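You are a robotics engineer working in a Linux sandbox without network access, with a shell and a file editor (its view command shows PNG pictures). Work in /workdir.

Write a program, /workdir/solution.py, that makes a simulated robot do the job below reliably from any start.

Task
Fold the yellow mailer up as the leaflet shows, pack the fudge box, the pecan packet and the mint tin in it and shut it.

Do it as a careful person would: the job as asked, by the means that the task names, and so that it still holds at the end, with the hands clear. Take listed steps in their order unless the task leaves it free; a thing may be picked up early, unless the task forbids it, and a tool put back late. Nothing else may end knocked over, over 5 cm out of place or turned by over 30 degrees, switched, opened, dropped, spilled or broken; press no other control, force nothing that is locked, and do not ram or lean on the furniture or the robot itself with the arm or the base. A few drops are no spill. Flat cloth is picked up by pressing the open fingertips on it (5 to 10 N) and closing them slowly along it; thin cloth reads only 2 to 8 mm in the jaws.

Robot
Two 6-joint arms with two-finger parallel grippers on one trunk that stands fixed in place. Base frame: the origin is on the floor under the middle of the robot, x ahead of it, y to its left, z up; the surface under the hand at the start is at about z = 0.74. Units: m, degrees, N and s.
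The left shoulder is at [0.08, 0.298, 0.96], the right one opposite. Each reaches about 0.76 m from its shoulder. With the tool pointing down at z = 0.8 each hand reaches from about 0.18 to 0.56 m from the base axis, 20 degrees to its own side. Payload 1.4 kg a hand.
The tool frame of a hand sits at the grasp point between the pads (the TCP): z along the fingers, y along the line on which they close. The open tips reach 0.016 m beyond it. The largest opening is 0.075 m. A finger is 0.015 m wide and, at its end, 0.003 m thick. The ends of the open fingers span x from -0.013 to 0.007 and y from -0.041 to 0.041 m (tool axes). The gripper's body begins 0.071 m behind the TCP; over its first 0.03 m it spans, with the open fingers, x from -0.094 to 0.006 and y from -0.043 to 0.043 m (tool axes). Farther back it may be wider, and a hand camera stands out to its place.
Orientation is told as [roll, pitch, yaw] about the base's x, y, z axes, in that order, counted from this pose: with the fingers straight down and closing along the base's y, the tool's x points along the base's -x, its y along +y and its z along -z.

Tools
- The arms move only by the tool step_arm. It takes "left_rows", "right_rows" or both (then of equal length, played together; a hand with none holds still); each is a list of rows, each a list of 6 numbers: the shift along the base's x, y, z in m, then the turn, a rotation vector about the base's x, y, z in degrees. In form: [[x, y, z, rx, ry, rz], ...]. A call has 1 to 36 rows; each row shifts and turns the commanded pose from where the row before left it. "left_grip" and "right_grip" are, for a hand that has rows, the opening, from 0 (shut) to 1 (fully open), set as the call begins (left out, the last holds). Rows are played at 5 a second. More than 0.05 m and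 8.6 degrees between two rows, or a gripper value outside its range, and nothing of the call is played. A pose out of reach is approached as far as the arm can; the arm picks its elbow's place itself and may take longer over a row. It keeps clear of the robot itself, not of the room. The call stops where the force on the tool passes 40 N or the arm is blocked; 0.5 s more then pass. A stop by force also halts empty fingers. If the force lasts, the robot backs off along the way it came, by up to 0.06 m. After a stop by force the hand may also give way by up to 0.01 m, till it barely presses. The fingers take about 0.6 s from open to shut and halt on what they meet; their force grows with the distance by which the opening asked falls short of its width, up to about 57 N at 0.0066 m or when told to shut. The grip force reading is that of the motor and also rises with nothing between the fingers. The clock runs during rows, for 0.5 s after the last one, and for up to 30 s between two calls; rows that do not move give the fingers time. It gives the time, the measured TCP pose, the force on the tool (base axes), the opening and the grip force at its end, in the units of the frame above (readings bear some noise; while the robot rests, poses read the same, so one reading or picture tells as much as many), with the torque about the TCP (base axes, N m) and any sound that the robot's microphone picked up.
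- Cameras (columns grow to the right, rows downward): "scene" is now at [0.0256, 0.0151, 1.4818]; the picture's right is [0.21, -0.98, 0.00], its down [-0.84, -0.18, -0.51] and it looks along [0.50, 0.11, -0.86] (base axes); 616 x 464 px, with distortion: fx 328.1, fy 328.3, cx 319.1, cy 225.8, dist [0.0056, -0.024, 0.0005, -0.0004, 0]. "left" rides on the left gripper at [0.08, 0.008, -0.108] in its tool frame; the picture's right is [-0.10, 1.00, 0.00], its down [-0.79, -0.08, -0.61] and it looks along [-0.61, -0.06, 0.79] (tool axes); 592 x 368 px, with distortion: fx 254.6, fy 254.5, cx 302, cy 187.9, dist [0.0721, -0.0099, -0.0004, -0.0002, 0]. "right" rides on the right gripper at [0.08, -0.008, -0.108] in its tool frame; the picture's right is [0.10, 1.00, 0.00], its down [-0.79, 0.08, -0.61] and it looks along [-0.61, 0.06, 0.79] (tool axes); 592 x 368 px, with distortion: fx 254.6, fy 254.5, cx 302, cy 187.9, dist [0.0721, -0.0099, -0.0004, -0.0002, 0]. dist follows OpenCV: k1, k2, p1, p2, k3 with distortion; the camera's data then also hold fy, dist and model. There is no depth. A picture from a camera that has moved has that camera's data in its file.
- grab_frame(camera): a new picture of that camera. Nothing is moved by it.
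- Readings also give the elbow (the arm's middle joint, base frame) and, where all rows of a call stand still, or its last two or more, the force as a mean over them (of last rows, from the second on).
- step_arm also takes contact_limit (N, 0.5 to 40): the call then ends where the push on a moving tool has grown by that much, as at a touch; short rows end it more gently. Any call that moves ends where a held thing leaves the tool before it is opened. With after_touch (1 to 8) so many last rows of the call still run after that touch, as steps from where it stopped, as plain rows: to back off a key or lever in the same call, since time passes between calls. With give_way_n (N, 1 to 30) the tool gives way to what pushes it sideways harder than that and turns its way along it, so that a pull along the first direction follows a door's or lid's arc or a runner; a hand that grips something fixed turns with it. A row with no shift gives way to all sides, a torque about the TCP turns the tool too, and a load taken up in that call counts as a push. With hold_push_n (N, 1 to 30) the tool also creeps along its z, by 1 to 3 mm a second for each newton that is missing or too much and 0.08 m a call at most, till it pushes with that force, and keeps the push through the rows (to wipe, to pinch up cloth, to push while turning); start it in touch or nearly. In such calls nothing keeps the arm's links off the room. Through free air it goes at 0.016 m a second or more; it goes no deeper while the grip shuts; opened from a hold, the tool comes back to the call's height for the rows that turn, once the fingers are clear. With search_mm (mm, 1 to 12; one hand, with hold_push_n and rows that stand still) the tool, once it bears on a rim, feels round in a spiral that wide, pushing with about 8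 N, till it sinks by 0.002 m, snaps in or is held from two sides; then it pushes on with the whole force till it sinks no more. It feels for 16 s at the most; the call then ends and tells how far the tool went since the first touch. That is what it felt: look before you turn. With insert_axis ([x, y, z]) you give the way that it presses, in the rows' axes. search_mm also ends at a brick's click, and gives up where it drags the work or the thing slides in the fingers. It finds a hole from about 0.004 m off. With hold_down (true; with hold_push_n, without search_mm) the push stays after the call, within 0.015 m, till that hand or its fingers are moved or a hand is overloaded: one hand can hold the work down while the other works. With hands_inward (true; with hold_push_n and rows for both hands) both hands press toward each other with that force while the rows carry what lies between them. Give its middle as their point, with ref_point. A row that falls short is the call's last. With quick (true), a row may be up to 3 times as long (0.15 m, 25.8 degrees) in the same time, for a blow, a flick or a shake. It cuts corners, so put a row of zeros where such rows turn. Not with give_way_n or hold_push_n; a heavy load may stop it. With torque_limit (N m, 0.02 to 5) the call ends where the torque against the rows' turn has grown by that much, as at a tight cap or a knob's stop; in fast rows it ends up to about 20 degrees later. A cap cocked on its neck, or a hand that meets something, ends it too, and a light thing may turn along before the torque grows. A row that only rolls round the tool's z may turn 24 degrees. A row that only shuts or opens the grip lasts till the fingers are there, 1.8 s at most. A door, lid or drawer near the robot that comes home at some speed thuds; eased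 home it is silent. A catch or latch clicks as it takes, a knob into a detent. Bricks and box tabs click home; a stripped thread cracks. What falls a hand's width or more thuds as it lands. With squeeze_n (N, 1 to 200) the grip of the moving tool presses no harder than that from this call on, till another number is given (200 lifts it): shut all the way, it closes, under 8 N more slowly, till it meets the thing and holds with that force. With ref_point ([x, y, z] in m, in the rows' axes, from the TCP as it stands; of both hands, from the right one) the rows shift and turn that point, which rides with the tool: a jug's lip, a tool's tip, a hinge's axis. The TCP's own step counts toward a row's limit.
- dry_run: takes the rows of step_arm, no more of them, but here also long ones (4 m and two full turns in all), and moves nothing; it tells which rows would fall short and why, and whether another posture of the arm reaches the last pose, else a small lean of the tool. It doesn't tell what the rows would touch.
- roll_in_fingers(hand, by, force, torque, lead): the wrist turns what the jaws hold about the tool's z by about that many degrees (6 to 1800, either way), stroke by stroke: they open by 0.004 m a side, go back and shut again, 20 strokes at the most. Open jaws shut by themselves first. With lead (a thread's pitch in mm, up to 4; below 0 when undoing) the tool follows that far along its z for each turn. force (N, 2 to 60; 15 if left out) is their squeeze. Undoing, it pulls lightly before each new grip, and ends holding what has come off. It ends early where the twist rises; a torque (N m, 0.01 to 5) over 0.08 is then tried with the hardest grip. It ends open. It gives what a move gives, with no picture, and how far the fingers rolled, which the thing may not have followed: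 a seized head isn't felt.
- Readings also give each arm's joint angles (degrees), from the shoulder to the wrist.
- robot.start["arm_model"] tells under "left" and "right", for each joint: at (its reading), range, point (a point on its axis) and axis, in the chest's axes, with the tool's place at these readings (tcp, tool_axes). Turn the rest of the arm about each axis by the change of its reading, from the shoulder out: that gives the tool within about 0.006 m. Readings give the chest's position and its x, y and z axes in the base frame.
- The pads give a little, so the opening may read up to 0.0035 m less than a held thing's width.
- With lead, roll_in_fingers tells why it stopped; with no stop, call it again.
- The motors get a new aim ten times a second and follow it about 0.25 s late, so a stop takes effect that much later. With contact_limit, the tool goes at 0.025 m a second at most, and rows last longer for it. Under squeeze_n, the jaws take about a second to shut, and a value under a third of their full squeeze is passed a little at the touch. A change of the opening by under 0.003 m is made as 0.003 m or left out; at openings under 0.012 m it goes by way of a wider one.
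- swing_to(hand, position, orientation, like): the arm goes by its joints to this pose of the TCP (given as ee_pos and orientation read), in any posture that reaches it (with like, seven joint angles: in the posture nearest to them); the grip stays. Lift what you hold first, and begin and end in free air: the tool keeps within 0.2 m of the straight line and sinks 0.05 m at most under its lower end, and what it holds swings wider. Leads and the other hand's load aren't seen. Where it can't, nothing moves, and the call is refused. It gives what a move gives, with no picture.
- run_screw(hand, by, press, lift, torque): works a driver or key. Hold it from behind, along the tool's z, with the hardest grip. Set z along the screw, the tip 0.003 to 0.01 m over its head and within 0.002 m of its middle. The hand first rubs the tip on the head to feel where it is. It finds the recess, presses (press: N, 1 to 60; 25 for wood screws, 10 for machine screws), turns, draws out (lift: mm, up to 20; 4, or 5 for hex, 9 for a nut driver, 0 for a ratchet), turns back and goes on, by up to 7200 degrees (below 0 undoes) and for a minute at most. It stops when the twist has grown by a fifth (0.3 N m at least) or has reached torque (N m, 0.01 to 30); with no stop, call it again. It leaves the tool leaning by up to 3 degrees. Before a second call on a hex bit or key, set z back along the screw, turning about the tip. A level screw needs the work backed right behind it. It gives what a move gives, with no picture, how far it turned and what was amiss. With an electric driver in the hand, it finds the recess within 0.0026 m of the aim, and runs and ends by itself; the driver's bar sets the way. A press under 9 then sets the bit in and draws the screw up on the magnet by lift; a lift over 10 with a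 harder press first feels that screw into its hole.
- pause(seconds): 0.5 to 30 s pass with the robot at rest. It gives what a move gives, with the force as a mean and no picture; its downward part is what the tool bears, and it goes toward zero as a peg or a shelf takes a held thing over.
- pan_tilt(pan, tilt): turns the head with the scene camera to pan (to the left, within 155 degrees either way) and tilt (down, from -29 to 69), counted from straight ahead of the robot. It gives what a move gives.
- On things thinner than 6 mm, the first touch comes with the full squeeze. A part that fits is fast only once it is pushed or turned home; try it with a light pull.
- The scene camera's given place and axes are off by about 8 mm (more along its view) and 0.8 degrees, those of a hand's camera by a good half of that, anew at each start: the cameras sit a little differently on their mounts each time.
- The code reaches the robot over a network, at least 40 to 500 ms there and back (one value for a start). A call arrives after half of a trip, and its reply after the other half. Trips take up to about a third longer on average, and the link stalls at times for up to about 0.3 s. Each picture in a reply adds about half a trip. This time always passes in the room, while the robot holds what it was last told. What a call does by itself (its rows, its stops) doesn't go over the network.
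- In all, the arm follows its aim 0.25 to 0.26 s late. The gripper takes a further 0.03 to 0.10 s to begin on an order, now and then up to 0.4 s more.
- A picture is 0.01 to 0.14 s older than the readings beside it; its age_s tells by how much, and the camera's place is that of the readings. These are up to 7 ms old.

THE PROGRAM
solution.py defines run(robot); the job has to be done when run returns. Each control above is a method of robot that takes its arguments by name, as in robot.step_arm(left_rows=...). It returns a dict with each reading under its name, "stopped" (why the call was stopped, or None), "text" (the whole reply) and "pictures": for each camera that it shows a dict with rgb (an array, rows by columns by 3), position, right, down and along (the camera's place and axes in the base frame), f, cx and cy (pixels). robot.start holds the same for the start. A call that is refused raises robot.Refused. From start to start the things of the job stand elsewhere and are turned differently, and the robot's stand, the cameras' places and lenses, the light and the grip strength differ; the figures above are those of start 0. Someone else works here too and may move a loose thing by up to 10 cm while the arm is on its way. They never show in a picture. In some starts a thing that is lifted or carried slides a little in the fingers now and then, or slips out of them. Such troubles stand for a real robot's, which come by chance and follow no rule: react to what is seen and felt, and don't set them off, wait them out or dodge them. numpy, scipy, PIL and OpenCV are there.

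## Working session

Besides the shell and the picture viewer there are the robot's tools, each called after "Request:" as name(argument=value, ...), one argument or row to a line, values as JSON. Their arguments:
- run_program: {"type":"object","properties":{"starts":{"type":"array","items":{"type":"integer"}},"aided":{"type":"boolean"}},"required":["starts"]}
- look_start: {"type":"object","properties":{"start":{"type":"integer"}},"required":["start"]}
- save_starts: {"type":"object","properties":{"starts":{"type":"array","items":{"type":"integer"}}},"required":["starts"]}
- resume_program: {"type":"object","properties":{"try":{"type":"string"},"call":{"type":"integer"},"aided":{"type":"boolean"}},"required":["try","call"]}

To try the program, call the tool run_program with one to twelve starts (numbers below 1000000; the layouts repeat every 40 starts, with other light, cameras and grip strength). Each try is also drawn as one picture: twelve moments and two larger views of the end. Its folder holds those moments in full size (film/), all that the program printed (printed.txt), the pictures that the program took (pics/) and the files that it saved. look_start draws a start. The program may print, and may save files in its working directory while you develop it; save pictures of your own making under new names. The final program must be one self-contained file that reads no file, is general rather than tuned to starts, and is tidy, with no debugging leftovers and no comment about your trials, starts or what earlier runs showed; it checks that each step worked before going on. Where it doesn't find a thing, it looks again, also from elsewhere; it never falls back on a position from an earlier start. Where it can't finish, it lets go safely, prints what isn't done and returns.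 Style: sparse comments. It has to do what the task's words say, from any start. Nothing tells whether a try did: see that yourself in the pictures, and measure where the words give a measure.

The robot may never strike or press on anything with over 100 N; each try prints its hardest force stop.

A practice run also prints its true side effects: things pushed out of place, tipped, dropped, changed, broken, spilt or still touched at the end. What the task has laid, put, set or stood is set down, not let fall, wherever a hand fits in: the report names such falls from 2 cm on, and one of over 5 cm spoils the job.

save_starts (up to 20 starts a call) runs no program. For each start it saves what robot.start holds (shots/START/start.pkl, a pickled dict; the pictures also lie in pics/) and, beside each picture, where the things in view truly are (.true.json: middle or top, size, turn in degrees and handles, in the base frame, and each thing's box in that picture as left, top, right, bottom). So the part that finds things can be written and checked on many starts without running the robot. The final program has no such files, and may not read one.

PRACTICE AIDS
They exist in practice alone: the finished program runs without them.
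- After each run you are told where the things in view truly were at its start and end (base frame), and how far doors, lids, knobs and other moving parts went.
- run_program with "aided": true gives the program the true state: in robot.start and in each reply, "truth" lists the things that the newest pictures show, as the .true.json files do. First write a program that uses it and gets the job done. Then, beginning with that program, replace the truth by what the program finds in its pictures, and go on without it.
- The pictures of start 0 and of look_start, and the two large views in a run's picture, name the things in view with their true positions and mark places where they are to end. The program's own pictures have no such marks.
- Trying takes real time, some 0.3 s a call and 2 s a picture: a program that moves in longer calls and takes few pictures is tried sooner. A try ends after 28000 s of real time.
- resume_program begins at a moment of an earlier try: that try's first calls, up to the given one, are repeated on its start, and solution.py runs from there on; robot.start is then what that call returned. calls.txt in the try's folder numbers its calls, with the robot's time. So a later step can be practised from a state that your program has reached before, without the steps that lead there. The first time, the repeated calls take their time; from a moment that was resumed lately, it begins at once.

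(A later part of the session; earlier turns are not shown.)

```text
[560] 1026s END 12:48:08 13:03:00 | M[0.443, -0.016, 0.741] y-86 t0

start 3008: the program ran to its end; ended at 1101 s after 627 calls; force stops 0; side effects: none; picture: runs/129_start3008/film.png
truly, at the start (base frame, m): yellow mailer middle [0.411, 0.033, 0.741], turned 174.0 degrees; fudge box middle [0.244, 0.453, 0.749], turned -79.0 degrees; yellow mailer inside top [0.41, 0.029, 0.743], turned 174.0 degrees; pecan packet middle [0.563, 0.25, 0.748], turned -90.0 degrees; mint tin middle [0.238, -0.258, 0.748], turned 81.0 degrees; yellow mailer right front ear middle [0.307, 0.13, 0.741], turned to -0.0 degrees (shut 90.0, open 0.0); yellow mailer right back ear middle [0.288, -0.04, 0.741], turned to 0.0 degrees (shut 90.0, open 0.0); yellow mailer right lid wing middle [0.287, -0.126, 0.741], turned to 0.0 degrees (shut 90.0, open 0.0); yellow mailer right outer wall middle [0.286, 0.046, 0.741], turned to -0.0 degrees (shut 90.0, open 0.0); yellow mailer front wall middle [0.42, 0.118, 0.741], turned to 0.0 degrees (shut 90.0, open 0.0); yellow mailer right wall top middle [0.25, 0.05, 0.741], turned to 0.0 degrees (shut 90.0, open 0.0); yellow mailer right inner wall middle [0.215, 0.054, 0.741], turned to 0.0 degrees (shut 90.0, open 0.0); yellow mailer back wall middle [0.401, -0.054, 0.741], turned to -0.0 degrees (shut 90.0, open 0.0); yellow mailer lid middle [0.392, -0.138, 0.741], turned to -0.0 degrees (shut 90.0, open 0.0); yellow mailer tuck flap middle [0.383, -0.219, 0.741], turned to -0.0 degrees (shut 90.0, open 0.0); yellow mailer left front ear middle [0.533, 0.105, 0.741], turned to -0.0 degrees (shut 90.0, open 0.0)
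truly, at the end (base frame, m): yellow mailer middle [0.429, -0.002, 0.741], turned -88.0 degrees; pecan packet middle [0.431, -0.005, 0.769], turned -179.0 degrees
truly, parts that move: yellow mailer right front ear turns from 90 (shut) to 0 (open) degrees: -0 at the start, -7.4 to 149 on the way, 89.5 at the end; yellow mailer right back ear turns from 90 (shut) to 0 (open) degrees: 0 at the start, -12.7 to 146 on the way, 90 at the end; yellow mailer right lid wing turns from 90 (shut) to 0 (open) degrees: 0 at the start, -4.4 to 95.1 on the way, 89.1 at the end; yellow mailer right outer wall turns from 90 (shut) to 0 (open) degrees: -0 at the start, -1.4 to 90.5 on the way, 89.6 at the end; yellow mailer front wall turns from 90 (shut) to 0 (open) degrees: 0 at the start, 0 to 140.7 on the way, 89.3 at the end; yellow mailer right wall top turns from 90 (shut) to 0 (open) degrees: 0 at the start, -2.1 to 99.1 on the way, 92.7 at the end; yellow mailer right inner wall turns from 90 (shut) to 0 (open) degrees: 0 at the start, -0.1 to 107.4 on the way, 86.6 at the end; yellow mailer back wall turns from 90 (shut) to 0 (open) degrees: -0 at the start, -0.3 to 140 on the way, 91 at the end
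DIGEST
[377] 701s TROUBLE pack stopped in row 2 (left hand): the held thing left the tool; the commanded pose is now the measured one lay_in>move>play | M[0.439, -0.001, 0.741] 
[459] 819s TROUBLE pack stopped in row 1 (right hand): the held thing left the tool; the commanded pose is now the measured one lay_in>play | M[0.44, -0.001, 0.741] y-90 
[481] 849s TROUBLE pack stopped in row 1 (right hand): the held thing left the tool; the commanded pose is now the measured one lay_in>move>play | M[0.44, -0.001, 0.741] 
[627] 1101s END 12:48:04 13:03:58 | M[0.429, -0.002, 0.741] y-88 t0

start 3009: the program ran to its end; ended at 1103 s after 546 calls; force stops 0; side effects: none; picture: runs/129_start3009/film.png
truly, at the start (base frame, m): yellow mailer middle [0.394, 0.171, 0.741], turned -146.0 degrees; fudge box middle [0.386, 0.449, 0.749], turned -166.0 degrees; yellow mailer inside top [0.396, 0.168, 0.743], turned -146.0 degrees; pecan packet middle [0.487, 0.427, 0.748], turned -105.0 degrees; mint tin middle [0.267, -0.33, 0.748], turned 107.0 degrees; yellow mailer right inner wall middle [0.23, 0.061, 0.741], turned to 0.0 degrees (shut 90.0, open 0.0); yellow mailer right wall top middle [0.259, 0.08, 0.741], turned to 0.0 degrees (shut 90.0, open 0.0); yellow mailer right back ear middle [0.347, 0.037, 0.741], turned to 0.0 degrees (shut 90.0, open 0.0); yellow mailer right outer wall middle [0.289, 0.1, 0.741], turned to -0.0 degrees (shut 90.0, open 0.0); yellow mailer right lid wing middle [0.402, -0.03, 0.741], turned to 0.0 degrees (shut 90.0, open 0.0); yellow mailer right front ear middle [0.252, 0.178, 0.741], turned to -0.0 degrees (shut 90.0, open 0.0); yellow mailer front wall middle [0.345, 0.242, 0.741], turned to 0.0 degrees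 (shut 90.0, open 0.0); yellow mailer back wall middle [0.442, 0.099, 0.741], turned to -0.0 degrees (shut 90.0, open 0.0); yellow mailer lid middle [0.49, 0.029, 0.741], turned to -0.0 degrees (shut 90.0, open 0.0); yellow mailer left front ear middle [0.44, 0.305, 0.741], turned to -0.0 degrees (shut 90.0, open 0.0); yellow mailer tuck flap middle [0.535, -0.038, 0.741], turned to -0.0 degrees (shut 90.0, open 0.0)
truly, at the end (base frame, m): yellow mailer middle [0.44, 0.0, 0.741], turned -87.0 degrees; pecan packet middle [0.449, -0.002, 0.769], turned -177.0 degrees
truly, parts that move: yellow mailer right inner wall turns from 90 (shut) to 0 (open) degrees: 0 at the start, 0 to 110.9 on the way, 86.6 at the end; yellow mailer right wall top turns from 90 (shut) to 0 (open) degrees: 0 at the start, -2.5 to 99 on the way, 92.5 at the end; yellow mailer right back ear turns from 90 (shut) to 0 (open) degrees: 0 at the start, -5.5 to 145.8 on the way, 89.5 at the end; yellow mailer right outer wall turns from 90 (shut) to 0 (open) degrees: -0 at the start, -0.9 to 90.4 on the way, 89.6 at the end; yellow mailer right lid wing turns from 90 (shut) to 0 (open) degrees: 0 at the start, -16 to 94.4 on the way, 89.1 at the end; yellow mailer right front ear turns from 90 (shut) to 0 (open) degrees: -0 at the start, -14 to 145.3 on the way, 89.5 at the end; yellow mailer front wall turns from 90 (shut) to 0 (open) degrees: 0 at the start, 0 to 140.9 on the way, 89.3 at the end; yellow mailer back wall turns from 90 (shut) to 0 (open) degrees: -0 at the start, -0.3 to 140 on the way, 91 at the end
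DIGEST
[373] 771s TROUBLE pack stopped in row 7 (left hand): the held thing left the tool; the commanded pose is now the measured one lay_in>play | M[0.448, 0.006, 0.741] y-88 t
[386] 789s TROUBLE pack the pecan packet is not where it was lay_in>pick | M[0.448, 0.006, 0.741] y-88 t0 F=89 B=90 lfe=90 lbe=90 lo=89.6 lt=92.5 li=86.8 ri=86.5 lw=-1 
[421] 848s TROUBLE pack the mint tin is not where it was lay_in>pick | M[0.448, 0.006, 0.741] y-88 t0 F=89 B=90 lt=92.5 li=86.8 rt=92.8 ri=86.5 L=-1 rw=-4 
[546] 1103s END 12:47:48 13:03:51 |

start 3010: the program ran to its end; ended at 1130 s after 591 calls; force stops 0; side effects: none; picture: runs/129_start3010/film.png
truly, at the start (base frame, m): yellow mailer middle [0.457, 0.037, 0.741], turned -83.0 degrees; fudge box middle [0.641, 0.367, 0.749], turned -85.0 degrees; yellow mailer inside top [0.461, 0.038, 0.743], turned -83.0 degrees; pecan packet middle [0.54, 0.277, 0.748], turned 72.0 degrees; mint tin middle [0.457, -0.327, 0.748], turned -22.0 degrees; yellow mailer left front ear middle [0.359, 0.14, 0.741], turned to -0.0 degrees (shut 90.0, open 0.0); yellow mailer left inner wall middle [0.434, 0.233, 0.741], turned to 0.0 degrees (shut 90.0, open 0.0); yellow mailer left wall top middle [0.438, 0.198, 0.741], turned to 0.0 degrees (shut 90.0, open 0.0); yellow mailer left outer wall middle [0.442, 0.163, 0.741], turned to -0.0 degrees (shut 90.0, open 0.0); yellow mailer right front ear middle [0.386, -0.086, 0.741], turned to -0.0 degrees (shut 90.0, open 0.0); yellow mailer front wall middle [0.371, 0.027, 0.741], turned to 0.0 degrees (shut 90.0, open 0.0); yellow mailer left back ear middle [0.528, 0.161, 0.741], turned to 0.0 degrees (shut 90.0, open 0.0); yellow mailer right outer wall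 middle [0.472, -0.088, 0.741], turned to -0.0 degrees (shut 90.0, open 0.0); yellow mailer right wall top middle [0.476, -0.123, 0.741], turned to 0.0 degrees (shut 90.0, open 0.0); yellow mailer right inner wall middle [0.48, -0.158, 0.741], turned to 0.0 degrees (shut 90.0, open 0.0); yellow mailer back wall middle [0.543, 0.048, 0.741], turned to -0.0 degrees (shut 90.0, open 0.0)
truly, at the end (base frame, m): yellow mailer middle [0.441, -0.002, 0.741], turned -87.0 degrees; pecan packet middle [0.445, -0.001, 0.769], turned -177.0 degrees
truly, parts that move: yellow mailer left front ear turns from 90 (shut) to 0 (open) degrees: -0 at the start, -6.3 to 151.4 on the way, 89.5 at the end; yellow mailer left inner wall turns from 90 (shut) to 0 (open) degrees: 0 at the start, 0 to 109.5 on the way, 87.5 at the end; yellow mailer left wall top turns from 90 (shut) to 0 (open) degrees: 0 at the start, -3.3 to 98.8 on the way, 91.9 at the end; yellow mailer left outer wall turns from 90 (shut) to 0 (open) degrees: -0 at the start, -2.2 to 90.5 on the way, 89.6 at the end; yellow mailer right front ear turns from 90 (shut) to 0 (open) degrees: -0 at the start, -14.7 to 148.1 on the way, 89.5 at the end; yellow mailer front wall turns from 90 (shut) to 0 (open) degrees: 0 at the start, -0.4 to 141.5 on the way, 89.3 at the end; yellow mailer left back ear turns from 90 (shut) to 0 (open) degrees: 0 at the start, -4.9 to 140.3 on the way, 89.5 at the end; yellow mailer right outer wall turns from 90 (shut) to 0 (open) degrees: -0 at the start, -1 to 90.5 on the way, 89.6 at the end
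DIGEST
[444] 864s TROUBLE pack stopped in row 9 (left hand): the held thing left the tool; the commanded pose is now the measured one lay_in>play | M[0.45, 0.005, 0.741] y-89 t0
[591] 1130s END 12:48:09 13:03:55 | M[0.441, -0.002, 0.741] y-87 t0

start 3011: the program ran to its end; ended at 1556 s after 932 calls; force stops 0; side effects: care box lid is still touched; care box flap is still touched; picture: runs/129_start3011/film.png
truly, at the start (base frame, m): yellow mailer middle [0.362, -0.248, 0.741], turned -30.0 degrees; fudge box middle [0.251, 0.009, 0.749], turned -111.0 degrees; yellow mailer inside top [0.364, -0.245, 0.743], turned -30.0 degrees; pecan packet middle [0.229, 0.19, 0.748], turned -83.0 degrees; mint tin middle [0.195, -0.486, 0.748], turned 102.0 degrees; yellow mailer front wall middle [0.318, -0.323, 0.741], turned to 0.0 degrees (shut 90.0, open 0.0); yellow mailer left lid wing middle [0.356, -0.047, 0.741], turned to 0.0 degrees (shut 90.0, open 0.0); yellow mailer left back ear middle [0.306, -0.117, 0.741], turned to 0.0 degrees (shut 90.0, open 0.0); yellow mailer right front ear middle [0.417, -0.379, 0.741], turned to -0.0 degrees (shut 90.0, open 0.0); yellow mailer left front ear middle [0.22, -0.265, 0.741], turned to -0.0 degrees (shut 90.0, open 0.0); yellow mailer left inner wall middle [0.191, -0.149, 0.741], turned to 0.0 degrees (shut 90.0, open 0.0); yellow mailer left wall top middle [0.222, -0.167, 0.741], turned to 0.0 degrees (shut 90.0, open 0.0); yellow mailer left outer wall middle [0.253, -0.185, 0.741], turned to -0.0 degrees (shut 90.0, open 0.0); yellow mailer right outer wall middle [0.471, -0.311, 0.741], turned to -0.0 degrees (shut 90.0, open 0.0); yellow mailer lid middle [0.448, -0.1, 0.741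], turned to -0.0 degrees (shut 90.0, open 0.0); yellow mailer right wall top middle [0.502, -0.329, 0.741], turned to 0.0 degrees (shut 90.0, open 0.0)
truly, at the end (base frame, m): yellow mailer middle [0.366, -0.028, 0.741], turned -75.0 degrees; fudge box middle [0.376, -0.029, 0.752], turned -165.0 degrees; yellow mailer inside top [0.37, -0.027, 0.743], turned -75.0 degrees; pecan packet middle [0.38, -0.027, 0.769], turned 15.0 degrees; mint tin middle [0.381, -0.024, 0.786], turned -164.0 degrees; yellow mailer lid middle [0.385, -0.023, 0.848], turned to 37.1 degrees (shut 90.0, open 0.0); yellow mailer tuck flap middle [0.347, -0.033, 0.861], turned to 126.0 degrees (shut 90.0, open 0.0); yellow mailer back wall middle [0.417, -0.014, 0.774], turned to 91.1 degrees (shut 90.0, open 0.0); yellow mailer right wall top middle [0.389, -0.115, 0.806], turned to 92.8 degrees (shut 90.0, open 0.0); yellow mailer right lid wing middle [0.406, -0.125, 0.842], turned to 21.1 degrees (shut 90.0, open 0.0); yellow mailer right inner wall middle [0.388, -0.112, 0.774], turned to 86.5 degrees (shut 90.0, open 0.0); yellow mailer front wall middle [0.314, -0.042, 0.774], turned to 90.3 degrees (shut 90.0, open 0.0); yellow mailer right outer wall middle [0.39, -0.118, 0.774], turned to 89.6 degrees (shut 90.0, open 0.0); yellow mailer left lid wing middle [0.346, 0.052, 0.833], turned to 87.5 degrees (shut 90.0, open 0.0); yellow mailer left wall top middle [0.342, 0.059, 0.806], turned to 92.6 degrees (shut 90.0, open 0.0); yellow mailer left inner wall middle [0.343, 0.055, 0.774], turned to 86.8 degrees (shut 90.0, open 0.0)
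truly, parts that move: yellow mailer front wall turns from 90 (shut) to 0 (open) degrees: 0 at the start, 0 to 140.7 on the way, 90.3 at the end; yellow mailer left lid wing turns from 90 (shut) to 0 (open) degrees: 0 at the start, 0 to 100.8 on the way, 87.5 at the end; yellow mailer left back ear turns from 90 (shut) to 0 (open) degrees: 0 at the start, -5.3 to 142.9 on the way, 89.5 at the end; yellow mailer right front ear turns from 90 (shut) to 0 (open) degrees: -0 at the start, -8 to 149.7 on the way, 89.5 at the end; yellow mailer left front ear turns from 90 (shut) to 0 (open) degrees: -0 at the start, -5.8 to 150.6 on the way, 89.5 at the end; yellow mailer left inner wall turns from 90 (shut) to 0 (open) degrees: 0 at the start, 0 to 107.7 on the way, 86.8 at the end; yellow mailer left wall top turns from 90 (shut) to 0 (open) degrees: 0 at the start, -2.1 to 98.9 on the way, 92.6 at the end; yellow mailer left outer wall turns from 90 (shut) to 0 (open) degrees: -0 at the start, -2.2 to 90.4 on the way, 89.6 at the end
DIGEST
[701] 1216s TROUBLE shut stopped in row 1 (right hand): the arm was blocked; the commanded pose is now the measured one tuck_flap>follow>move>play | M[0.416, -0.012, 0.74
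[747] 1284s TROUBLE shut stopped in row 2 (right hand): the arm was blocked; the commanded pose is now the measured one tuck_flap>follow>move>play | M[0.404, -0.015, 0.74
[793] 1352s TROUBLE shut stopped in row 2 (right hand): the arm was blocked; the commanded pose is now the measured one tuck_flap>follow>move>play | M[0.393, -0.019, 0.74
[841] 1422s TROUBLE shut stopped in row 2 (right hand): the arm was blocked; the commanded pose is now the measured one tuck_flap>follow>move>play | M[0.383, -0.023, 0.74
[885] 1487s TROUBLE shut stopped in row 2 (right hand): the arm was blocked; the commanded pose is now the measured one tuck_flap>follow>move>play | M[0.373, -0.025, 0.74
[932] 1556s TROUBLE shut stopped in row 2 (right hand): the arm was blocked; the commanded pose is now the measured one tuck_flap>follow>move>play | M[0.366, -0.028, 0.74
[932] FAILED Trouble('stopped in row 2 (right hand): the arm was blocked; the commanded pose is now the measured one')
[932] 1556s END 12:47:33 13:11:19 | M[0.366, -0.028, 0.741] y-75 t0 F=90 B=91 lt=92.6 li=86.8 ro=89.6 rt=92.8 ri=86.5 L=37 lw=88 rw=21 T=126

start 3012: the program ran to its end; ended at 1059 s after 573 calls; force stops 0; side effects: none; picture: runs/129_start3012/film.png
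truly, at the start (base frame, m): yellow mailer middle [0.456, -0.019, 0.741], turned 115.0 degrees; fudge box middle [0.388, 0.23, 0.749], turned -168.0 degrees; yellow mailer inside top [0.452, -0.021, 0.743], turned 115.0 degrees; pecan packet middle [0.508, 0.281, 0.748], turned 82.0 degrees; mint tin middle [0.414, -0.343, 0.748], turned -47.0 degrees; yellow mailer right inner wall middle [0.372, 0.16, 0.741], turned to 0.0 degrees (shut 90.0, open 0.0); yellow mailer lid middle [0.3, -0.091, 0.741], turned to -0.0 degrees (shut 90.0, open 0.0); yellow mailer right wall top middle [0.387, 0.128, 0.741], turned to 0.0 degrees (shut 90.0, open 0.0); yellow mailer tuck flap middle [0.227, -0.126, 0.741], turned to -0.0 degrees (shut 90.0, open 0.0); yellow mailer right lid wing middle [0.255, 0.005, 0.741], turned to 0.0 degrees (shut 90.0, open 0.0); yellow mailer right back ear middle [0.33, 0.048, 0.741], turned to 0.0 degrees (shut 90.0, open 0.0); yellow mailer right outer wall middle [0.402, 0.095, 0.741], turned to -0.0 degrees (shut 90.0, open 0.0); yellow mailer back wall middle [0.377, -0.056, 0.741], turned to -0.0 degrees (shut 90.0, open 0.0); yellow mailer left lid wing middle [0.345, -0.187, 0.741], turned to 0.0 degrees (shut 90.0, open 0.0); yellow mailer right front ear middle [0.485, 0.12, 0.741], turned to -0.0 degrees (shut 90.0, open 0.0); yellow mailer left back ear middle [0.427, -0.158, 0.741], turned to 0.0 degrees (shut 90.0, open 0.0)
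truly, at the end (base frame, m): yellow mailer middle [0.444, -0.017, 0.741], turned -88.0 degrees; pecan packet middle [0.449, -0.021, 0.769], turned -180.0 degrees
truly, parts that move: yellow mailer right inner wall turns from 90 (shut) to 0 (open) degrees: 0 at the start, 0 to 110.2 on the way, 86.5 at the end; yellow mailer lid turns from 90 (shut) to 0 (open) degrees: -0 at the start, -1.8 to 91.5 on the way, 91.5 at the end; yellow mailer right wall top turns from 90 (shut) to 0 (open) degrees: 0 at the start, -2.9 to 99.2 on the way, 92.9 at the end; yellow mailer tuck flap turns from 90 (shut) to 0 (open) degrees: -0 at the start, -0 to 121.8 on the way, 88.1 at the end; yellow mailer right lid wing turns from 90 (shut) to 0 (open) degrees: 0 at the start, 0 to 95 on the way, 89.1 at the end; yellow mailer right back ear turns from 90 (shut) to 0 (open) degrees: 0 at the start, -4.9 to 145.1 on the way, 89.5 at the end; yellow mailer right outer wall turns from 90 (shut) to 0 (open) degrees: -0 at the start, -2.3 to 90.4 on the way, 89.6 at the end; yellow mailer back wall turns from 90 (shut) to 0 (open) degrees: -0 at the start, -0.2 to 139.8 on the way, 91 at the end
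DIGEST
[445] 825s TROUBLE pack stopped in row 1 (right hand): the held thing left the tool; the commanded pose is now the measured one lay_in>play | M[0.452, -0.01, 0.741] y-91 
[573] 1059s END 12:47:49 13:03:32 | M[0.444, -0.017, 0.741] y-88 t0

start 3013: the program ran to its end; ended at 868 s after 518 calls; force stops 0; side effects: none; picture: runs/129_start3013/film.png
truly, at the start (base frame, m): yellow mailer middle [0.433, -0.024, 0.741], turned -77.0 degrees; fudge box middle [0.474, 0.325, 0.749], turned 24.0 degrees; yellow mailer inside top [0.437, -0.023, 0.743], turned -77.0 degrees; pecan packet middle [0.586, 0.284, 0.748], turned 68.0 degrees; mint tin middle [0.445, -0.349, 0.748], turned 52.0 degrees; yellow mailer left front ear middle [0.325, 0.068, 0.741], turned to -0.0 degrees (shut 90.0, open 0.0); yellow mailer right front ear middle [0.375, -0.154, 0.741], turned to -0.0 degrees (shut 90.0, open 0.0); yellow mailer front wall middle [0.349, -0.043, 0.741], turned to 0.0 degrees (shut 90.0, open 0.0); yellow mailer left wall top middle [0.397, 0.134, 0.741], turned to 0.0 degrees (shut 90.0, open 0.0); yellow mailer left inner wall middle [0.39, 0.168, 0.741], turned to 0.0 degrees (shut 90.0, open 0.0); yellow mailer left outer wall middle [0.405, 0.099, 0.741], turned to -0.0 degrees (shut 90.0, open 0.0); yellow mailer right outer wall middle [0.461, -0.147, 0.741], turned to -0.0 degrees (shut 90.0, open 0.0); yellow mailer right wall top middle [0.469, -0.182, 0.741], turned to 0.0 degrees (shut 90.0, open 0.0); yellow mailer left back ear middle [0.491, 0.105, 0.741], turned to 0.0 degrees (shut 90.0, open 0.0); yellow mailer right inner wall middle [0.476, -0.217, 0.741], turned to 0.0 degrees (shut 90.0, open 0.0);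 yellow mailer right back ear middle [0.541, -0.117, 0.741], turned to 0.0 degrees (shut 90.0, open 0.0)
truly, at the end (base frame, m): yellow mailer middle [0.454, 0.002, 0.741], turned -89.0 degrees; fudge box middle [0.396, 0.303, 0.763], turned -19.0 degrees; yellow mailer inside top [0.458, 0.002, 0.743], turned -89.0 degrees; pecan packet middle [0.396, 0.355, 0.748], turned -137.0 degrees; mint tin middle [0.386, -0.389, 0.748], turned 64.0 degrees; yellow mailer left wall top middle [0.453, 0.092, 0.806], turned to 93.1 degrees (shut 90.0, open 0.0); yellow mailer left outer wall middle [0.453, 0.096, 0.774], turned to 89.6 degrees (shut 90.0, open 0.0); yellow mailer left inner wall middle [0.453, 0.089, 0.774], turned to 86.3 degrees (shut 90.0, open 0.0); yellow mailer left lid wing middle [0.507, 0.109, 0.859], turned to 0.8 degrees (shut 90.0, open 0.0); yellow mailer front wall middle [0.4, 0.001, 0.774], turned to 89.3 degrees (shut 90.0, open 0.0); yellow mailer lid middle [0.51, 0.003, 0.859], turned to -0.2 degrees (shut 90.0, open 0.0); yellow mailer back wall middle [0.509, 0.003, 0.774], turned to 89.4 degrees (shut 90.0, open 0.0); yellow mailer tuck flap middle [0.511, 0.003, 0.94], turned to 0.0 degrees (shut 90.0, open 0.0); yellow mailer right inner wall middle [0.456, -0.084, 0.774], turned to 86.4 degrees (shut 90.0, open 0.0); yellow mailer right wall top middle [0.456, -0.088, 0.806], turned to 93.0 degrees (shut 90.0, open 0.0); yellow mailer right outer wall middle [0.456, -0.091, 0.774], turned to 89.6 degrees (shut 90.0, open 0.0)
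truly, parts that move: yellow mailer left front ear turns from 90 (shut) to 0 (open) degrees: -0 at the start, -6 to 151.5 on the way, 89.5 at the end; yellow mailer right front ear turns from 90 (shut) to 0 (open) degrees: -0 at the start, -8.4 to 145.8 on the way, 89.5 at the end; yellow mailer front wall turns from 90 (shut) to 0 (open) degrees: 0 at the start, -0.3 to 140.9 on the way, 89.3 at the end; yellow mailer left wall top turns from 90 (shut) to 0 (open) degrees: 0 at the start, -2.9 to 98.8 on the way, 93.1 at the end; yellow mailer left inner wall turns from 90 (shut) to 0 (open) degrees: 0 at the start, -0.1 to 103.7 on the way, 86.3 at the end; yellow mailer left outer wall turns from 90 (shut) to 0 (open) degrees: -0 at the start, -2.2 to 90.4 on the way, 89.6 at the end; yellow mailer right outer wall turns from 90 (shut) to 0 (open) degrees: -0 at the start, -1.7 to 90.4 on the way, 89.6 at the end; yellow mailer right wall top turns from 90 (shut) to 0 (open) degrees: 0 at the start, -2.1 to 99.1 on the way, 93 at the end
DIGEST
[453] 802s TROUBLE pack the fudge box is not where it was lay_in>pick | M[0.454, 0.002, 0.741] y-89 t0 F=89 B=89 lfe=90 rfe=90 lbe=90 lo=89.6 lt=93.1 li=86.3 
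[466] 815s TROUBLE pack the fudge box is not where it was lay_in>pick | M[0.454, 0.002, 0.741] y-89 t0 F=89 B=89 lfe=90 rfe=90 lbe=90 lo=89.6 lt=93.1 li=86.3 
[479] 828s TROUBLE pack the fudge box is not where it was lay_in>pick | M[0.454, 0.002, 0.741] y-89 t0 F=89 B=89 lfe=90 rfe=90 lbe=90 lo=89.6 lt=93.1 li=86.3 
[492] 841s TROUBLE pack the fudge box is not where it was lay_in>pick | M[0.454, 0.002, 0.741] y-89 t0 F=89 B=89 lfe=90 rfe=90 lbe=90 lo=89.6 lt=93.1 li=86.3 
[505] 855s TROUBLE pack the fudge box is not where it was lay_in>pick | M[0.454, 0.002, 0.741] y-89 t0 F=89 B=89 lfe=90 rfe=90 lbe=90 lo=89.6 lt=93.1 li=86.3 
[518] 868s TROUBLE pack the fudge box is not where it was lay_in>pick | M[0.454, 0.002, 0.741] y-89 t0 F=89 B=89 lfe=90 rfe=90 lbe=90 lo=89.6 lt=93.1 li=86.3 
[518] FAILED Moved('the fudge box is not where it was')
[518] 868s END 12:47:48 13:01:51 | M[0.454, 0.002, 0.741] y-89 t0 F=89 B=89 lfe=90 rfe=90 lbe=90 lo=89.6 lt=93.1 li=86.3

start 3014: the program ran to its end; ended at 1173 s after 561 calls; force stops 0; side effects: none; picture: runs/129_start3014/film.png
truly, at the start (base frame, m): yellow mailer middle [0.306, -0.138, 0.741], turned -100.0 degrees; fudge box middle [0.286, 0.324, 0.749], turned -148.0 degrees; yellow mailer inside top [0.31, -0.138, 0.743], turned -100.0 degrees; pecan packet middle [0.505, 0.129, 0.748], turned 16.0 degrees; mint tin middle [0.493, -0.42, 0.748], turned -90.0 degrees; yellow mailer back wall middle [0.392, -0.153, 0.741], turned to -0.0 degrees (shut 90.0, open 0.0); yellow mailer right back ear middle [0.37, -0.265, 0.741], turned to 0.0 degrees (shut 90.0, open 0.0); yellow mailer right outer wall middle [0.284, -0.261, 0.741], turned to -0.0 degrees (shut 90.0, open 0.0); yellow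 mailer lid middle [0.475, -0.168, 0.741], turned to -0.0 degrees (shut 90.0, open 0.0); yellow mailer right wall top middle [0.278, -0.297, 0.741], turned to 0.0 degrees (shut 90.0, open 0.0); yellow mailer right lid wing middle [0.456, -0.272, 0.741], turned to 0.0 degrees (shut 90.0, open 0.0); yellow mailer front wall middle [0.222, -0.122, 0.741], turned to 0.0 degrees (shut 90.0, open 0.0); yellow mailer left inner wall middle [0.342, 0.056, 0.741], turned to 0.0 degrees (shut 90.0, open 0.0); yellow mailer right front ear middle [0.202, -0.234, 0.741], turned to -0.0 degrees (shut 90.0, open 0.0); yellow mailer left front ear middle [0.243, -0.01, 0.741], turned to -0.0 degrees (shut 90.0, open 0.0); yellow mailer left back ear middle [0.411, -0.041, 0.741], turned to 0.0 degrees (shut 90.0, open 0.0)
truly, at the end (base frame, m): yellow mailer middle [0.438, 0.005, 0.741], turned -87.0 degrees; pecan packet middle [0.442, 0.005, 0.769], turned 3.0 degrees
truly, parts that move: yellow mailer back wall turns from 90 (shut) to 0 (open) degrees: -0 at the start, -0.4 to 139.5 on the way, 91 at the end; yellow mailer right back ear turns from 90 (shut) to 0 (open) degrees: 0 at the start, -4.7 to 142.1 on the way, 90 at the end; yellow mailer right outer wall turns from 90 (shut) to 0 (open) degrees: -0 at the start, -1.6 to 90.4 on the way, 89.6 at the end; yellow mailer lid turns from 90 (shut) to 0 (open) degrees: -0 at the start, -3 to 91.5 on the way, 91.5 at the end; yellow mailer right wall top turns from 90 (shut) to 0 (open) degrees: 0 at the start, -3.5 to 99.1 on the way, 92.7 at the end; yellow mailer right lid wing turns from 90 (shut) to 0 (open) degrees: 0 at the start, -26 to 92.2 on the way, 89 at the end; yellow mailer front wall turns from 90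 (shut) to 0 (open) degrees: 0 at the start, -0.5 to 139.9 on the way, 89.3 at the end; yellow mailer left inner wall turns from 90 (shut) to 0 (open) degrees: 0 at the start, -0.8 to 111 on the way, 87.3 at the end
DIGEST
[433] 910s TROUBLE pack the mint tin is not in the fingers lay_in>pick>check_load | M[0.454, 0.009, 0.741] y-89 t0 F=89 B=89 ro=89.6 rt=93.0 ri=86.4 rw=-10 
[561] 1173s END 12:47:32 13:04:34 | M[0.438, 0.005, 0.741] y-87 t0

start 3016: the program ran to its end; ended at 1068 s after 600 calls; force stops 0; side effects: none; picture: runs/129_start3016/film.png
truly, at the start (base frame, m): yellow mailer middle [0.435, 0.135, 0.741], turned -106.0 degrees; fudge box middle [0.362, 0.515, 0.749], turned 42.0 degrees; yellow mailer inside top [0.439, 0.134, 0.743], turned -106.0 degrees; pecan packet middle [0.305, 0.357, 0.748], turned 73.0 degrees; mint tin middle [0.465, -0.201, 0.748], turned 70.0 degrees; yellow mailer right front ear middle [0.323, 0.049, 0.741], turned to -0.0 degrees (shut 90.0, open 0.0); yellow mailer right wall top middle [0.392, -0.021, 0.741], turned to 0.0 degrees (shut 90.0, open 0.0); yellow mailer right outer wall middle [0.401, 0.014, 0.741], turned to -0.0 degrees (shut 90.0, open 0.0); yellow mailer right inner wall middle [0.382, -0.055, 0.741], turned to 0.0 degrees (shut 90.0, open 0.0); yellow mailer front wall middle [0.352, 0.158, 0.741], turned to 0.0 degrees (shut 90.0, open 0.0); yellow mailer left front ear middle [0.384, 0.268, 0.741], turned to -0.0 degrees (shut 90.0, open 0.0); yellow mailer right back ear middle [0.487, 0.003, 0.741], turned to 0.0 degrees (shut 90.0, open 0.0); yellow mailer left outer wall middle [0.469, 0.257, 0.741], turned to -0.0 degrees (shut 90.0, open 0.0); yellow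 mailer left wall top middle [0.479, 0.291, 0.741], turned to 0.0 degrees (shut 90.0, open 0.0); yellow mailer left inner wall middle [0.488, 0.325, 0.741], turned to 0.0 degrees (shut 90.0, open 0.0); yellow mailer back wall middle [0.519, 0.112, 0.741], turned to -0.0 degrees (shut 90.0, open 0.0)
truly, at the end (base frame, m): yellow mailer middle [0.445, 0.014, 0.741], turned -83.0 degrees; pecan packet middle [0.45, 0.013, 0.769], turned 7.0 degrees; mint tin middle [0.454, 0.022, 0.786], turned 8.0 degrees
truly, parts that move: yellow mailer right front ear turns from 90 (shut) to 0 (open) degrees: -0 at the start, -5.1 to 146.6 on the way, 89.5 at the end; yellow mailer right wall top turns from 90 (shut) to 0 (open) degrees: 0 at the start, -2.6 to 99 on the way, 92.6 at the end; yellow mailer right outer wall turns from 90 (shut) to 0 (open) degrees: -0 at the start, -1.9 to 90.5 on the way, 89.6 at the end; yellow mailer right inner wall turns from 90 (shut) to 0 (open) degrees: 0 at the start, -0.1 to 112 on the way, 86.7 at the end; yellow mailer front wall turns from 90 (shut) to 0 (open) degrees: 0 at the start, -2.5 to 140.1 on the way, 89.3 at the end; yellow mailer left front ear turns from 90 (shut) to 0 (open) degrees: -0 at the start, -16 to 145.6 on the way, 89.5 at the end; yellow mailer right back ear turns from 90 (shut) to 0 (open) degrees: 0 at the start, -8.4 to 143.3 on the way, 89.5 at the end; yellow mailer left outer wall turns from 90 (shut) to 0 (open) degrees: -0 at the start, -2.2 to 90.4 on the way, 89.6 at the end
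DIGEST
[152] 288s TROUBLE raise_wall the mailer is not in the fingers carry>check_hold | M[0.422, 0.117, 0.742] y66 t0 lfe=14 
[474] 854s TROUBLE pack the mint tin is not in the fingers lay_in>pick>check_load | M[0.453, 0.019, 0.741] y-87 t0 F=89 B=89 li=87.2 ro=89.6 rt=92.9 ri=86.5 
[600] 1068s END 12:47:32 13:03:31 | M[0.445, 0.014, 0.741] y-83 t0
```

```bash
cd /workdir && awk '/STEP fold_wings/{f=1} f' runs/129_start3011/dbg.txt | grep -v follow | cut -c1-250 | sed -E 's/ (lfe|rfe|lbe|rbe|lo|ro|lt|rt|li|ri)=[0-9.]+//g' | head -44; echo; grep -n -E "item|TROUBLE|STEP (pack|clear)|grip |set |drawn" runs/129_start3013/dbg.txt | cut -c1-150 | sed 's/| M.*//' | head -50
```

```text
[530] 934s STEP fold_wings
[532] see q0.87 err(-0.1,1.7,-0.4) moved 0/0  | M[0.44, -0.003, 0.741] y-90 t0 F=89 B=89 
[536] pinched l[-120 56 133] e[0 0 0] F[0 -1 5] w2.0/51 r[121 55 134] e[-1 1 0] F[1 0 2] w2.0/50  | M[0.443, -0.003, 0.742] y-91 t0 F=89 B=89 lw=1 
[537] folded l[-105 24 133] e[1 1 1] F[0 4 2] w2.0/51 r[104 25 135] e[0 0 -1] F[1 1 1] w2.0/51  | M[0.444, -0.003, 0.742] y-90 t0 F=89 B=90 L=-1 lw=54 rw=54 
[538] folded l[-71 12 131] e[1 5 6] F[-1 2 0] w20.3/1 r[77 19 134] e[3 -1 0] F[3 -2 1] w2.0/51  | M[0.445, -0.002, 0.741] y-89 t0 F=89 B=90 lw=98 rw=94 
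[539] folded l[-68 -32 76] e[-2 11 18] F[-1 0 0] w20.0/1 r[76 -18 93] e[4 1 -1] F[2 -1 3] w2.0/51  | M[0.444, 0.0, 0.741] y-89 t0 F=89 B=91 L=41 lw=101 rw=95 
[544] on l[-22 -24 161] e[2 -4 1] F[1 3 2] w0.0/38 r[81 -18 93] e[-1 1 -1] F[0 1 2] w2.0/50  | M[0.446, -0.001, 0.741] y-91 t0 F=89 B=91 L=41 lw=88 rw=92 T=2 
[547] down l[-22 -68 72] e[2 -3 3] F[0 2 3] w0.0/38  | M[0.446, -0.001, 0.741] y-91 t0 F=90 B=91 L=88 lw=89 rw=89 T=2 
[550] see q0.94 err(-0.3,1.1,0.4) moved 6/-0 lw~88 rw~88 | M[0.446, -0.001, 0.741] y-91 t0 
[550] wings  | M[0.446, -0.001, 0.741] y-91 t0 
[550] 983s STEP shut
[554] planted l[29 88 3] e[1 -1 0] F[0 0 13] w0.0/38  | M[0.443, -0.001, 0.741] y-90 t0 F=90 B=91 L=60 lw=88 rw=88 T=2 
[560] 1004s lid 61.47081937484185 1.96961216371959 [-2.97 -2.95  0.  ] 0.053535638682276954 0.9605927698032961
[560] looked  | M[0.443, -0.001, 0.741] y-90 t0 F=90 B=91 L=60 lw=88 rw=88 T=2 
[563] bent l[31 88 2] e[-1 2 1] F[-1 2 16] w0.0/38 r[-7 -79 49] e[-5 0 -2] F[5 -9 10] w0.0/35  | M[0.444, 0.0, 0.742] y-91 t0 F=91 B=91 L=86 lw=89 rw=89 T=50 
[569] 1026s lid 64.33668493597789 22.665382346373917 [-3.43  0.41  0.  ] -0.12057117576451049 0.9676368817423163
[569] looked  | M[0.443, 0.0, 0.741] y-91 t0 F=91 B=91 L=63 lw=88 rw=88 T=23 
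[572] before r[-9 -113 86] e[-3 9 10] F[1 -4 1] w0.0/32  | M[0.444, 0.0, 0.741] y-91 t0 F=91 B=91 L=62 lw=88 rw=88 T=29 
[591] 1059s lid 32.27110602593897 53.99059776292655 [-3.15  0.51  0.  ] 1.9437325244569195 0.9338709677419355
[591] looked  | M[0.444, -0.002, 0.741] y-88 t0 F=91 B=91 L=30 lw=86 rw=85 
[594] before r[20 -18 181] e[-2 2 1] F[-2 2 0] w53.9/0  | M[0.444, -0.002, 0.741] y-88 t0 F=91 B=91 L=30 lw=86 rw=85 T=57 
  <608>  stopped in row 1 (right hand): the arm was blocked; the commanded pose is now the measured one
[621] see q0.83 err(-0.4,0.9,0.3) moved 6/7 L~28 T~46 | M[0.439, -0.004, 0.741] y-84 t0 
[621] 1100s STEP shut
[625] planted l[28 85 2] e[2 2 1] F[-2 -2 14] w0.0/39  | M[0.431, -0.004, 0.741] y-82 t0 F=91 B=91 L=25 lw=83 rw=82 
[631] 1121s lid 26.844047397952473 54.07072021000734 [-3.36 -7.68  0.  ] 1.452498900564862 0.9353724716329551
[631] looked  | M[0.431, -0.004, 0.741] y-82 t0 F=91 B=91 L=25 lw=83 rw=82 
[634] before r[19 -6 189] e[-1 1 1] F[0 1 0] w53.9/0  | M[0.431, -0.004, 0.741] y-82 t0 F=91 B=91 L=25 lw=83 rw=82 T=56 
  <649>  stopped in row 1 (right hand): the held thing left the tool; the commanded pose is now the measured one
  <653>  stopped in row 2 (right hand): the arm was blocked; the commanded pose is now the measured one
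[666] see q0.83 err(-1.4,0.7,0.2) moved 7/1 L~16 T~46 | M[0.426, -0.01, 0.741] y-83 t0 
[666] 1166s STEP shut
[670] planted l[28 84 2] e[2 3 1] F[-1 -2 15] w0.0/39  | M[0.418, -0.011, 0.741] y-81 t0 F=90 B=90 L=22 lw=80 rw=80 
[676] 1188s lid 22.53252503162642 55.78705101304367 [-2.01 -7.6   0.  ] 1.3387100109616483 0.9339225889229453
[676] looked  | M[0.418, -0.011, 0.741] y-81 t0 F=90 B=90 L=22 lw=80 rw=80 
[679] before r[19 1 191] e[-1 1 4] F[-1 2 0] w53.6/0  | M[0.418, -0.011, 0.741] y-81 t0 F=90 B=90 L=22 lw=80 rw=80 T=57 
  <693>  stopped in row 1 (right hand): the held thing left the tool; the commanded pose is now the measured one
  <697>  stopped in row 1 (right hand): the held thing left the tool; the commanded pose is now the measured one
  <700>  stopped in row 1 (right hand): the arm was blocked; the commanded pose is now the measured one
[713] see q0.84 err(-0.8,0.7,0.5) moved 4/3 L~16 T~54 | M[0.414, -0.011, 0.741] y-80 t0 lw=80 rw=79 
[713] 1236s STEP shut
[717] planted l[28 85 1] e[2 2 2] F[-1 -1 14] w0.0/39  | M[0.406, -0.013, 0.741] y-78 t0 F=90 B=90 L=22 lw=80 rw=80 
[723] 1256s lid 23.181494675859014 55.498483701846965 [-2.86 -6.72  0.  ] 0.911357616858524 0.9438768168081738
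[723] looked  | M[0.406, -0.013, 0.741] y-78 t0 F=90 B=90 L=22 lw=80 rw=80 

3:[36] 62s STEP clear_table
5:[38] item fudge box 2.44 [0.471 0.321] 24 err[-2. -1.] 0 tilt 0
6:[38] item pecan packet 2.24 [0.583 0.28 ] 68 err[-1.  0.] 0 tilt 0
7:[38] item mint tin 2.17 [ 0.439 -0.35 ] 50 err[2. 2.] -2 tilt 0
8:[42] item fudge box 2.75 [0.47  0.325] 204 err[-3.  3.] 0 tilt 0
13:[47] grip l[-337 116 4] e[3 1 1] F[0 1 3] w47.9/15  
14:[50] set l[-363 164 4] e[3 0 0] F[1 0 4] w47.9/15  
16:[58] item pecan packet 2.86 [0.579 0.28 ] 68 err[-5.  0.] 0 tilt 0
21:[63] grip l[-266 220 14] e[-2 -4 -3] F[-1 -4 0] w49.0/14  
22:[66] set l[-422 76 20] e[1 0 -16] F[1 0 12] w49.0/15  
23:[66] 111s TROUBLE clear_table the pecan packet does not come down park
25:[74] 122s STEP clear_table
27:[76] item fudge box 2.46 [0.355 0.455] 116 err[-3. -3.] 1 tilt 0
28:[76] item pecan packet 2.14 [0.418 0.402] 154 err[3. 3.] -7 tilt 13
29:[76] item mint tin 2.18 [ 0.439 -0.35 ] 50 err[2. 2.] -2 tilt 0
199:[405] 741s STEP pack fudge box 2.7
200:[406] item fudge box 0.29 [0.455 0.035] 90 err[  97. -423.] -25 tilt 0
201:[407] item fudge box 2.48 [0.355 0.455] 116 err[-3. -3.] 1 tilt 0
204:[411] drawn l[-369 -136 21] e[7 -8 -3] F[-2 3 5] w0.4/0  
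205:[414] item fudge box 2.56 [0.312 0.371] 116 err[-2. -2.] 1 tilt 0
206:[418] item fudge box 2.70 [0.309 0.372] 116 err[-5. -1.] 1 tilt 0
211:[423] grip l[-375 -136 4] e[0 3 3] F[0 1 3] w47.9/15  
212:[426] set l[-303 -57 19] e[2 4 -15] F[0 -1 14] w47.9/14  
213:[426] 775s TROUBLE pack the fudge box does not come down make_ready>park
215:[434] 784s STEP pack fudge box 2.7
216:[435] item fudge box 0.29 [0.457 0.035] 100 err[  63. -265.] -61 tilt 17
217:[436] item fudge box 1.47 [0.401 0.304] 148 err[6. 4.] -13 tilt 17
218:[440] item fudge box 0.52 [0.392 0.289] 160 err[ -3. -11.] -1 tilt 17
219:[440] 789s TROUBLE pack the fudge box is not where it was lay_in>pick
221:[447] 797s STEP pack fudge box 2.7
222:[448] item fudge box 0.29 [0.457 0.035] 100 err[  63. -265.] -61 tilt 17
223:[449] item fudge box 1.44 [0.401 0.304] 148 err[6. 4.] -13 tilt 17
224:[453] item fudge box 0.48 [0.397 0.294] 152 err[ 2. -6.] -9 tilt 17
225:[453] 802s TROUBLE pack the fudge box is not where it was lay_in>pick
227:[460] 810s STEP pack fudge box 2.7
228:[461] item fudge box 0.29 [0.457 0.035] 100 err[  63. -265.] -61 tilt 17
229:[462] item fudge box 1.45 [0.401 0.304] 148 err[6. 4.] -13 tilt 17
230:[466] item fudge box 0.48 [0.392 0.289] 154 err[ -3. -11.] -7 tilt 17
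231:[466] 815s TROUBLE pack the fudge box is not where it was lay_in>pick
233:[473] 823s STEP pack fudge box 2.7
234:[474] item fudge box 0.31 [0.457 0.035] 100 err[  63. -265.] -61 tilt 17
235:[475] item fudge box 1.45 [0.401 0.304] 148 err[6. 4.] -13 tilt 17
236:[479] item fudge box 0.50 [0.392 0.288] 156 err[ -3. -12.] -5 tilt 17
237:[479] 828s TROUBLE pack the fudge box is not where it was lay_in>pick
239:[486] 836s STEP pack fudge box 2.7
240:[487] item fudge box 0.30 [0.457 0.035] 100 err[  63. -265.] -61 tilt 17
241:[488] item fudge box 1.47 [0.401 0.304] 148 err[6. 4.] -13 tilt 17
242:[492] item fudge box 0.53 [0.393 0.29 ] 158 err[ -2. -10.] -3 tilt 17
243:[492] 841s TROUBLE pack the fudge box is not where it was lay_in>pick
245:[499] 849s STEP pack fudge box 2.7
```

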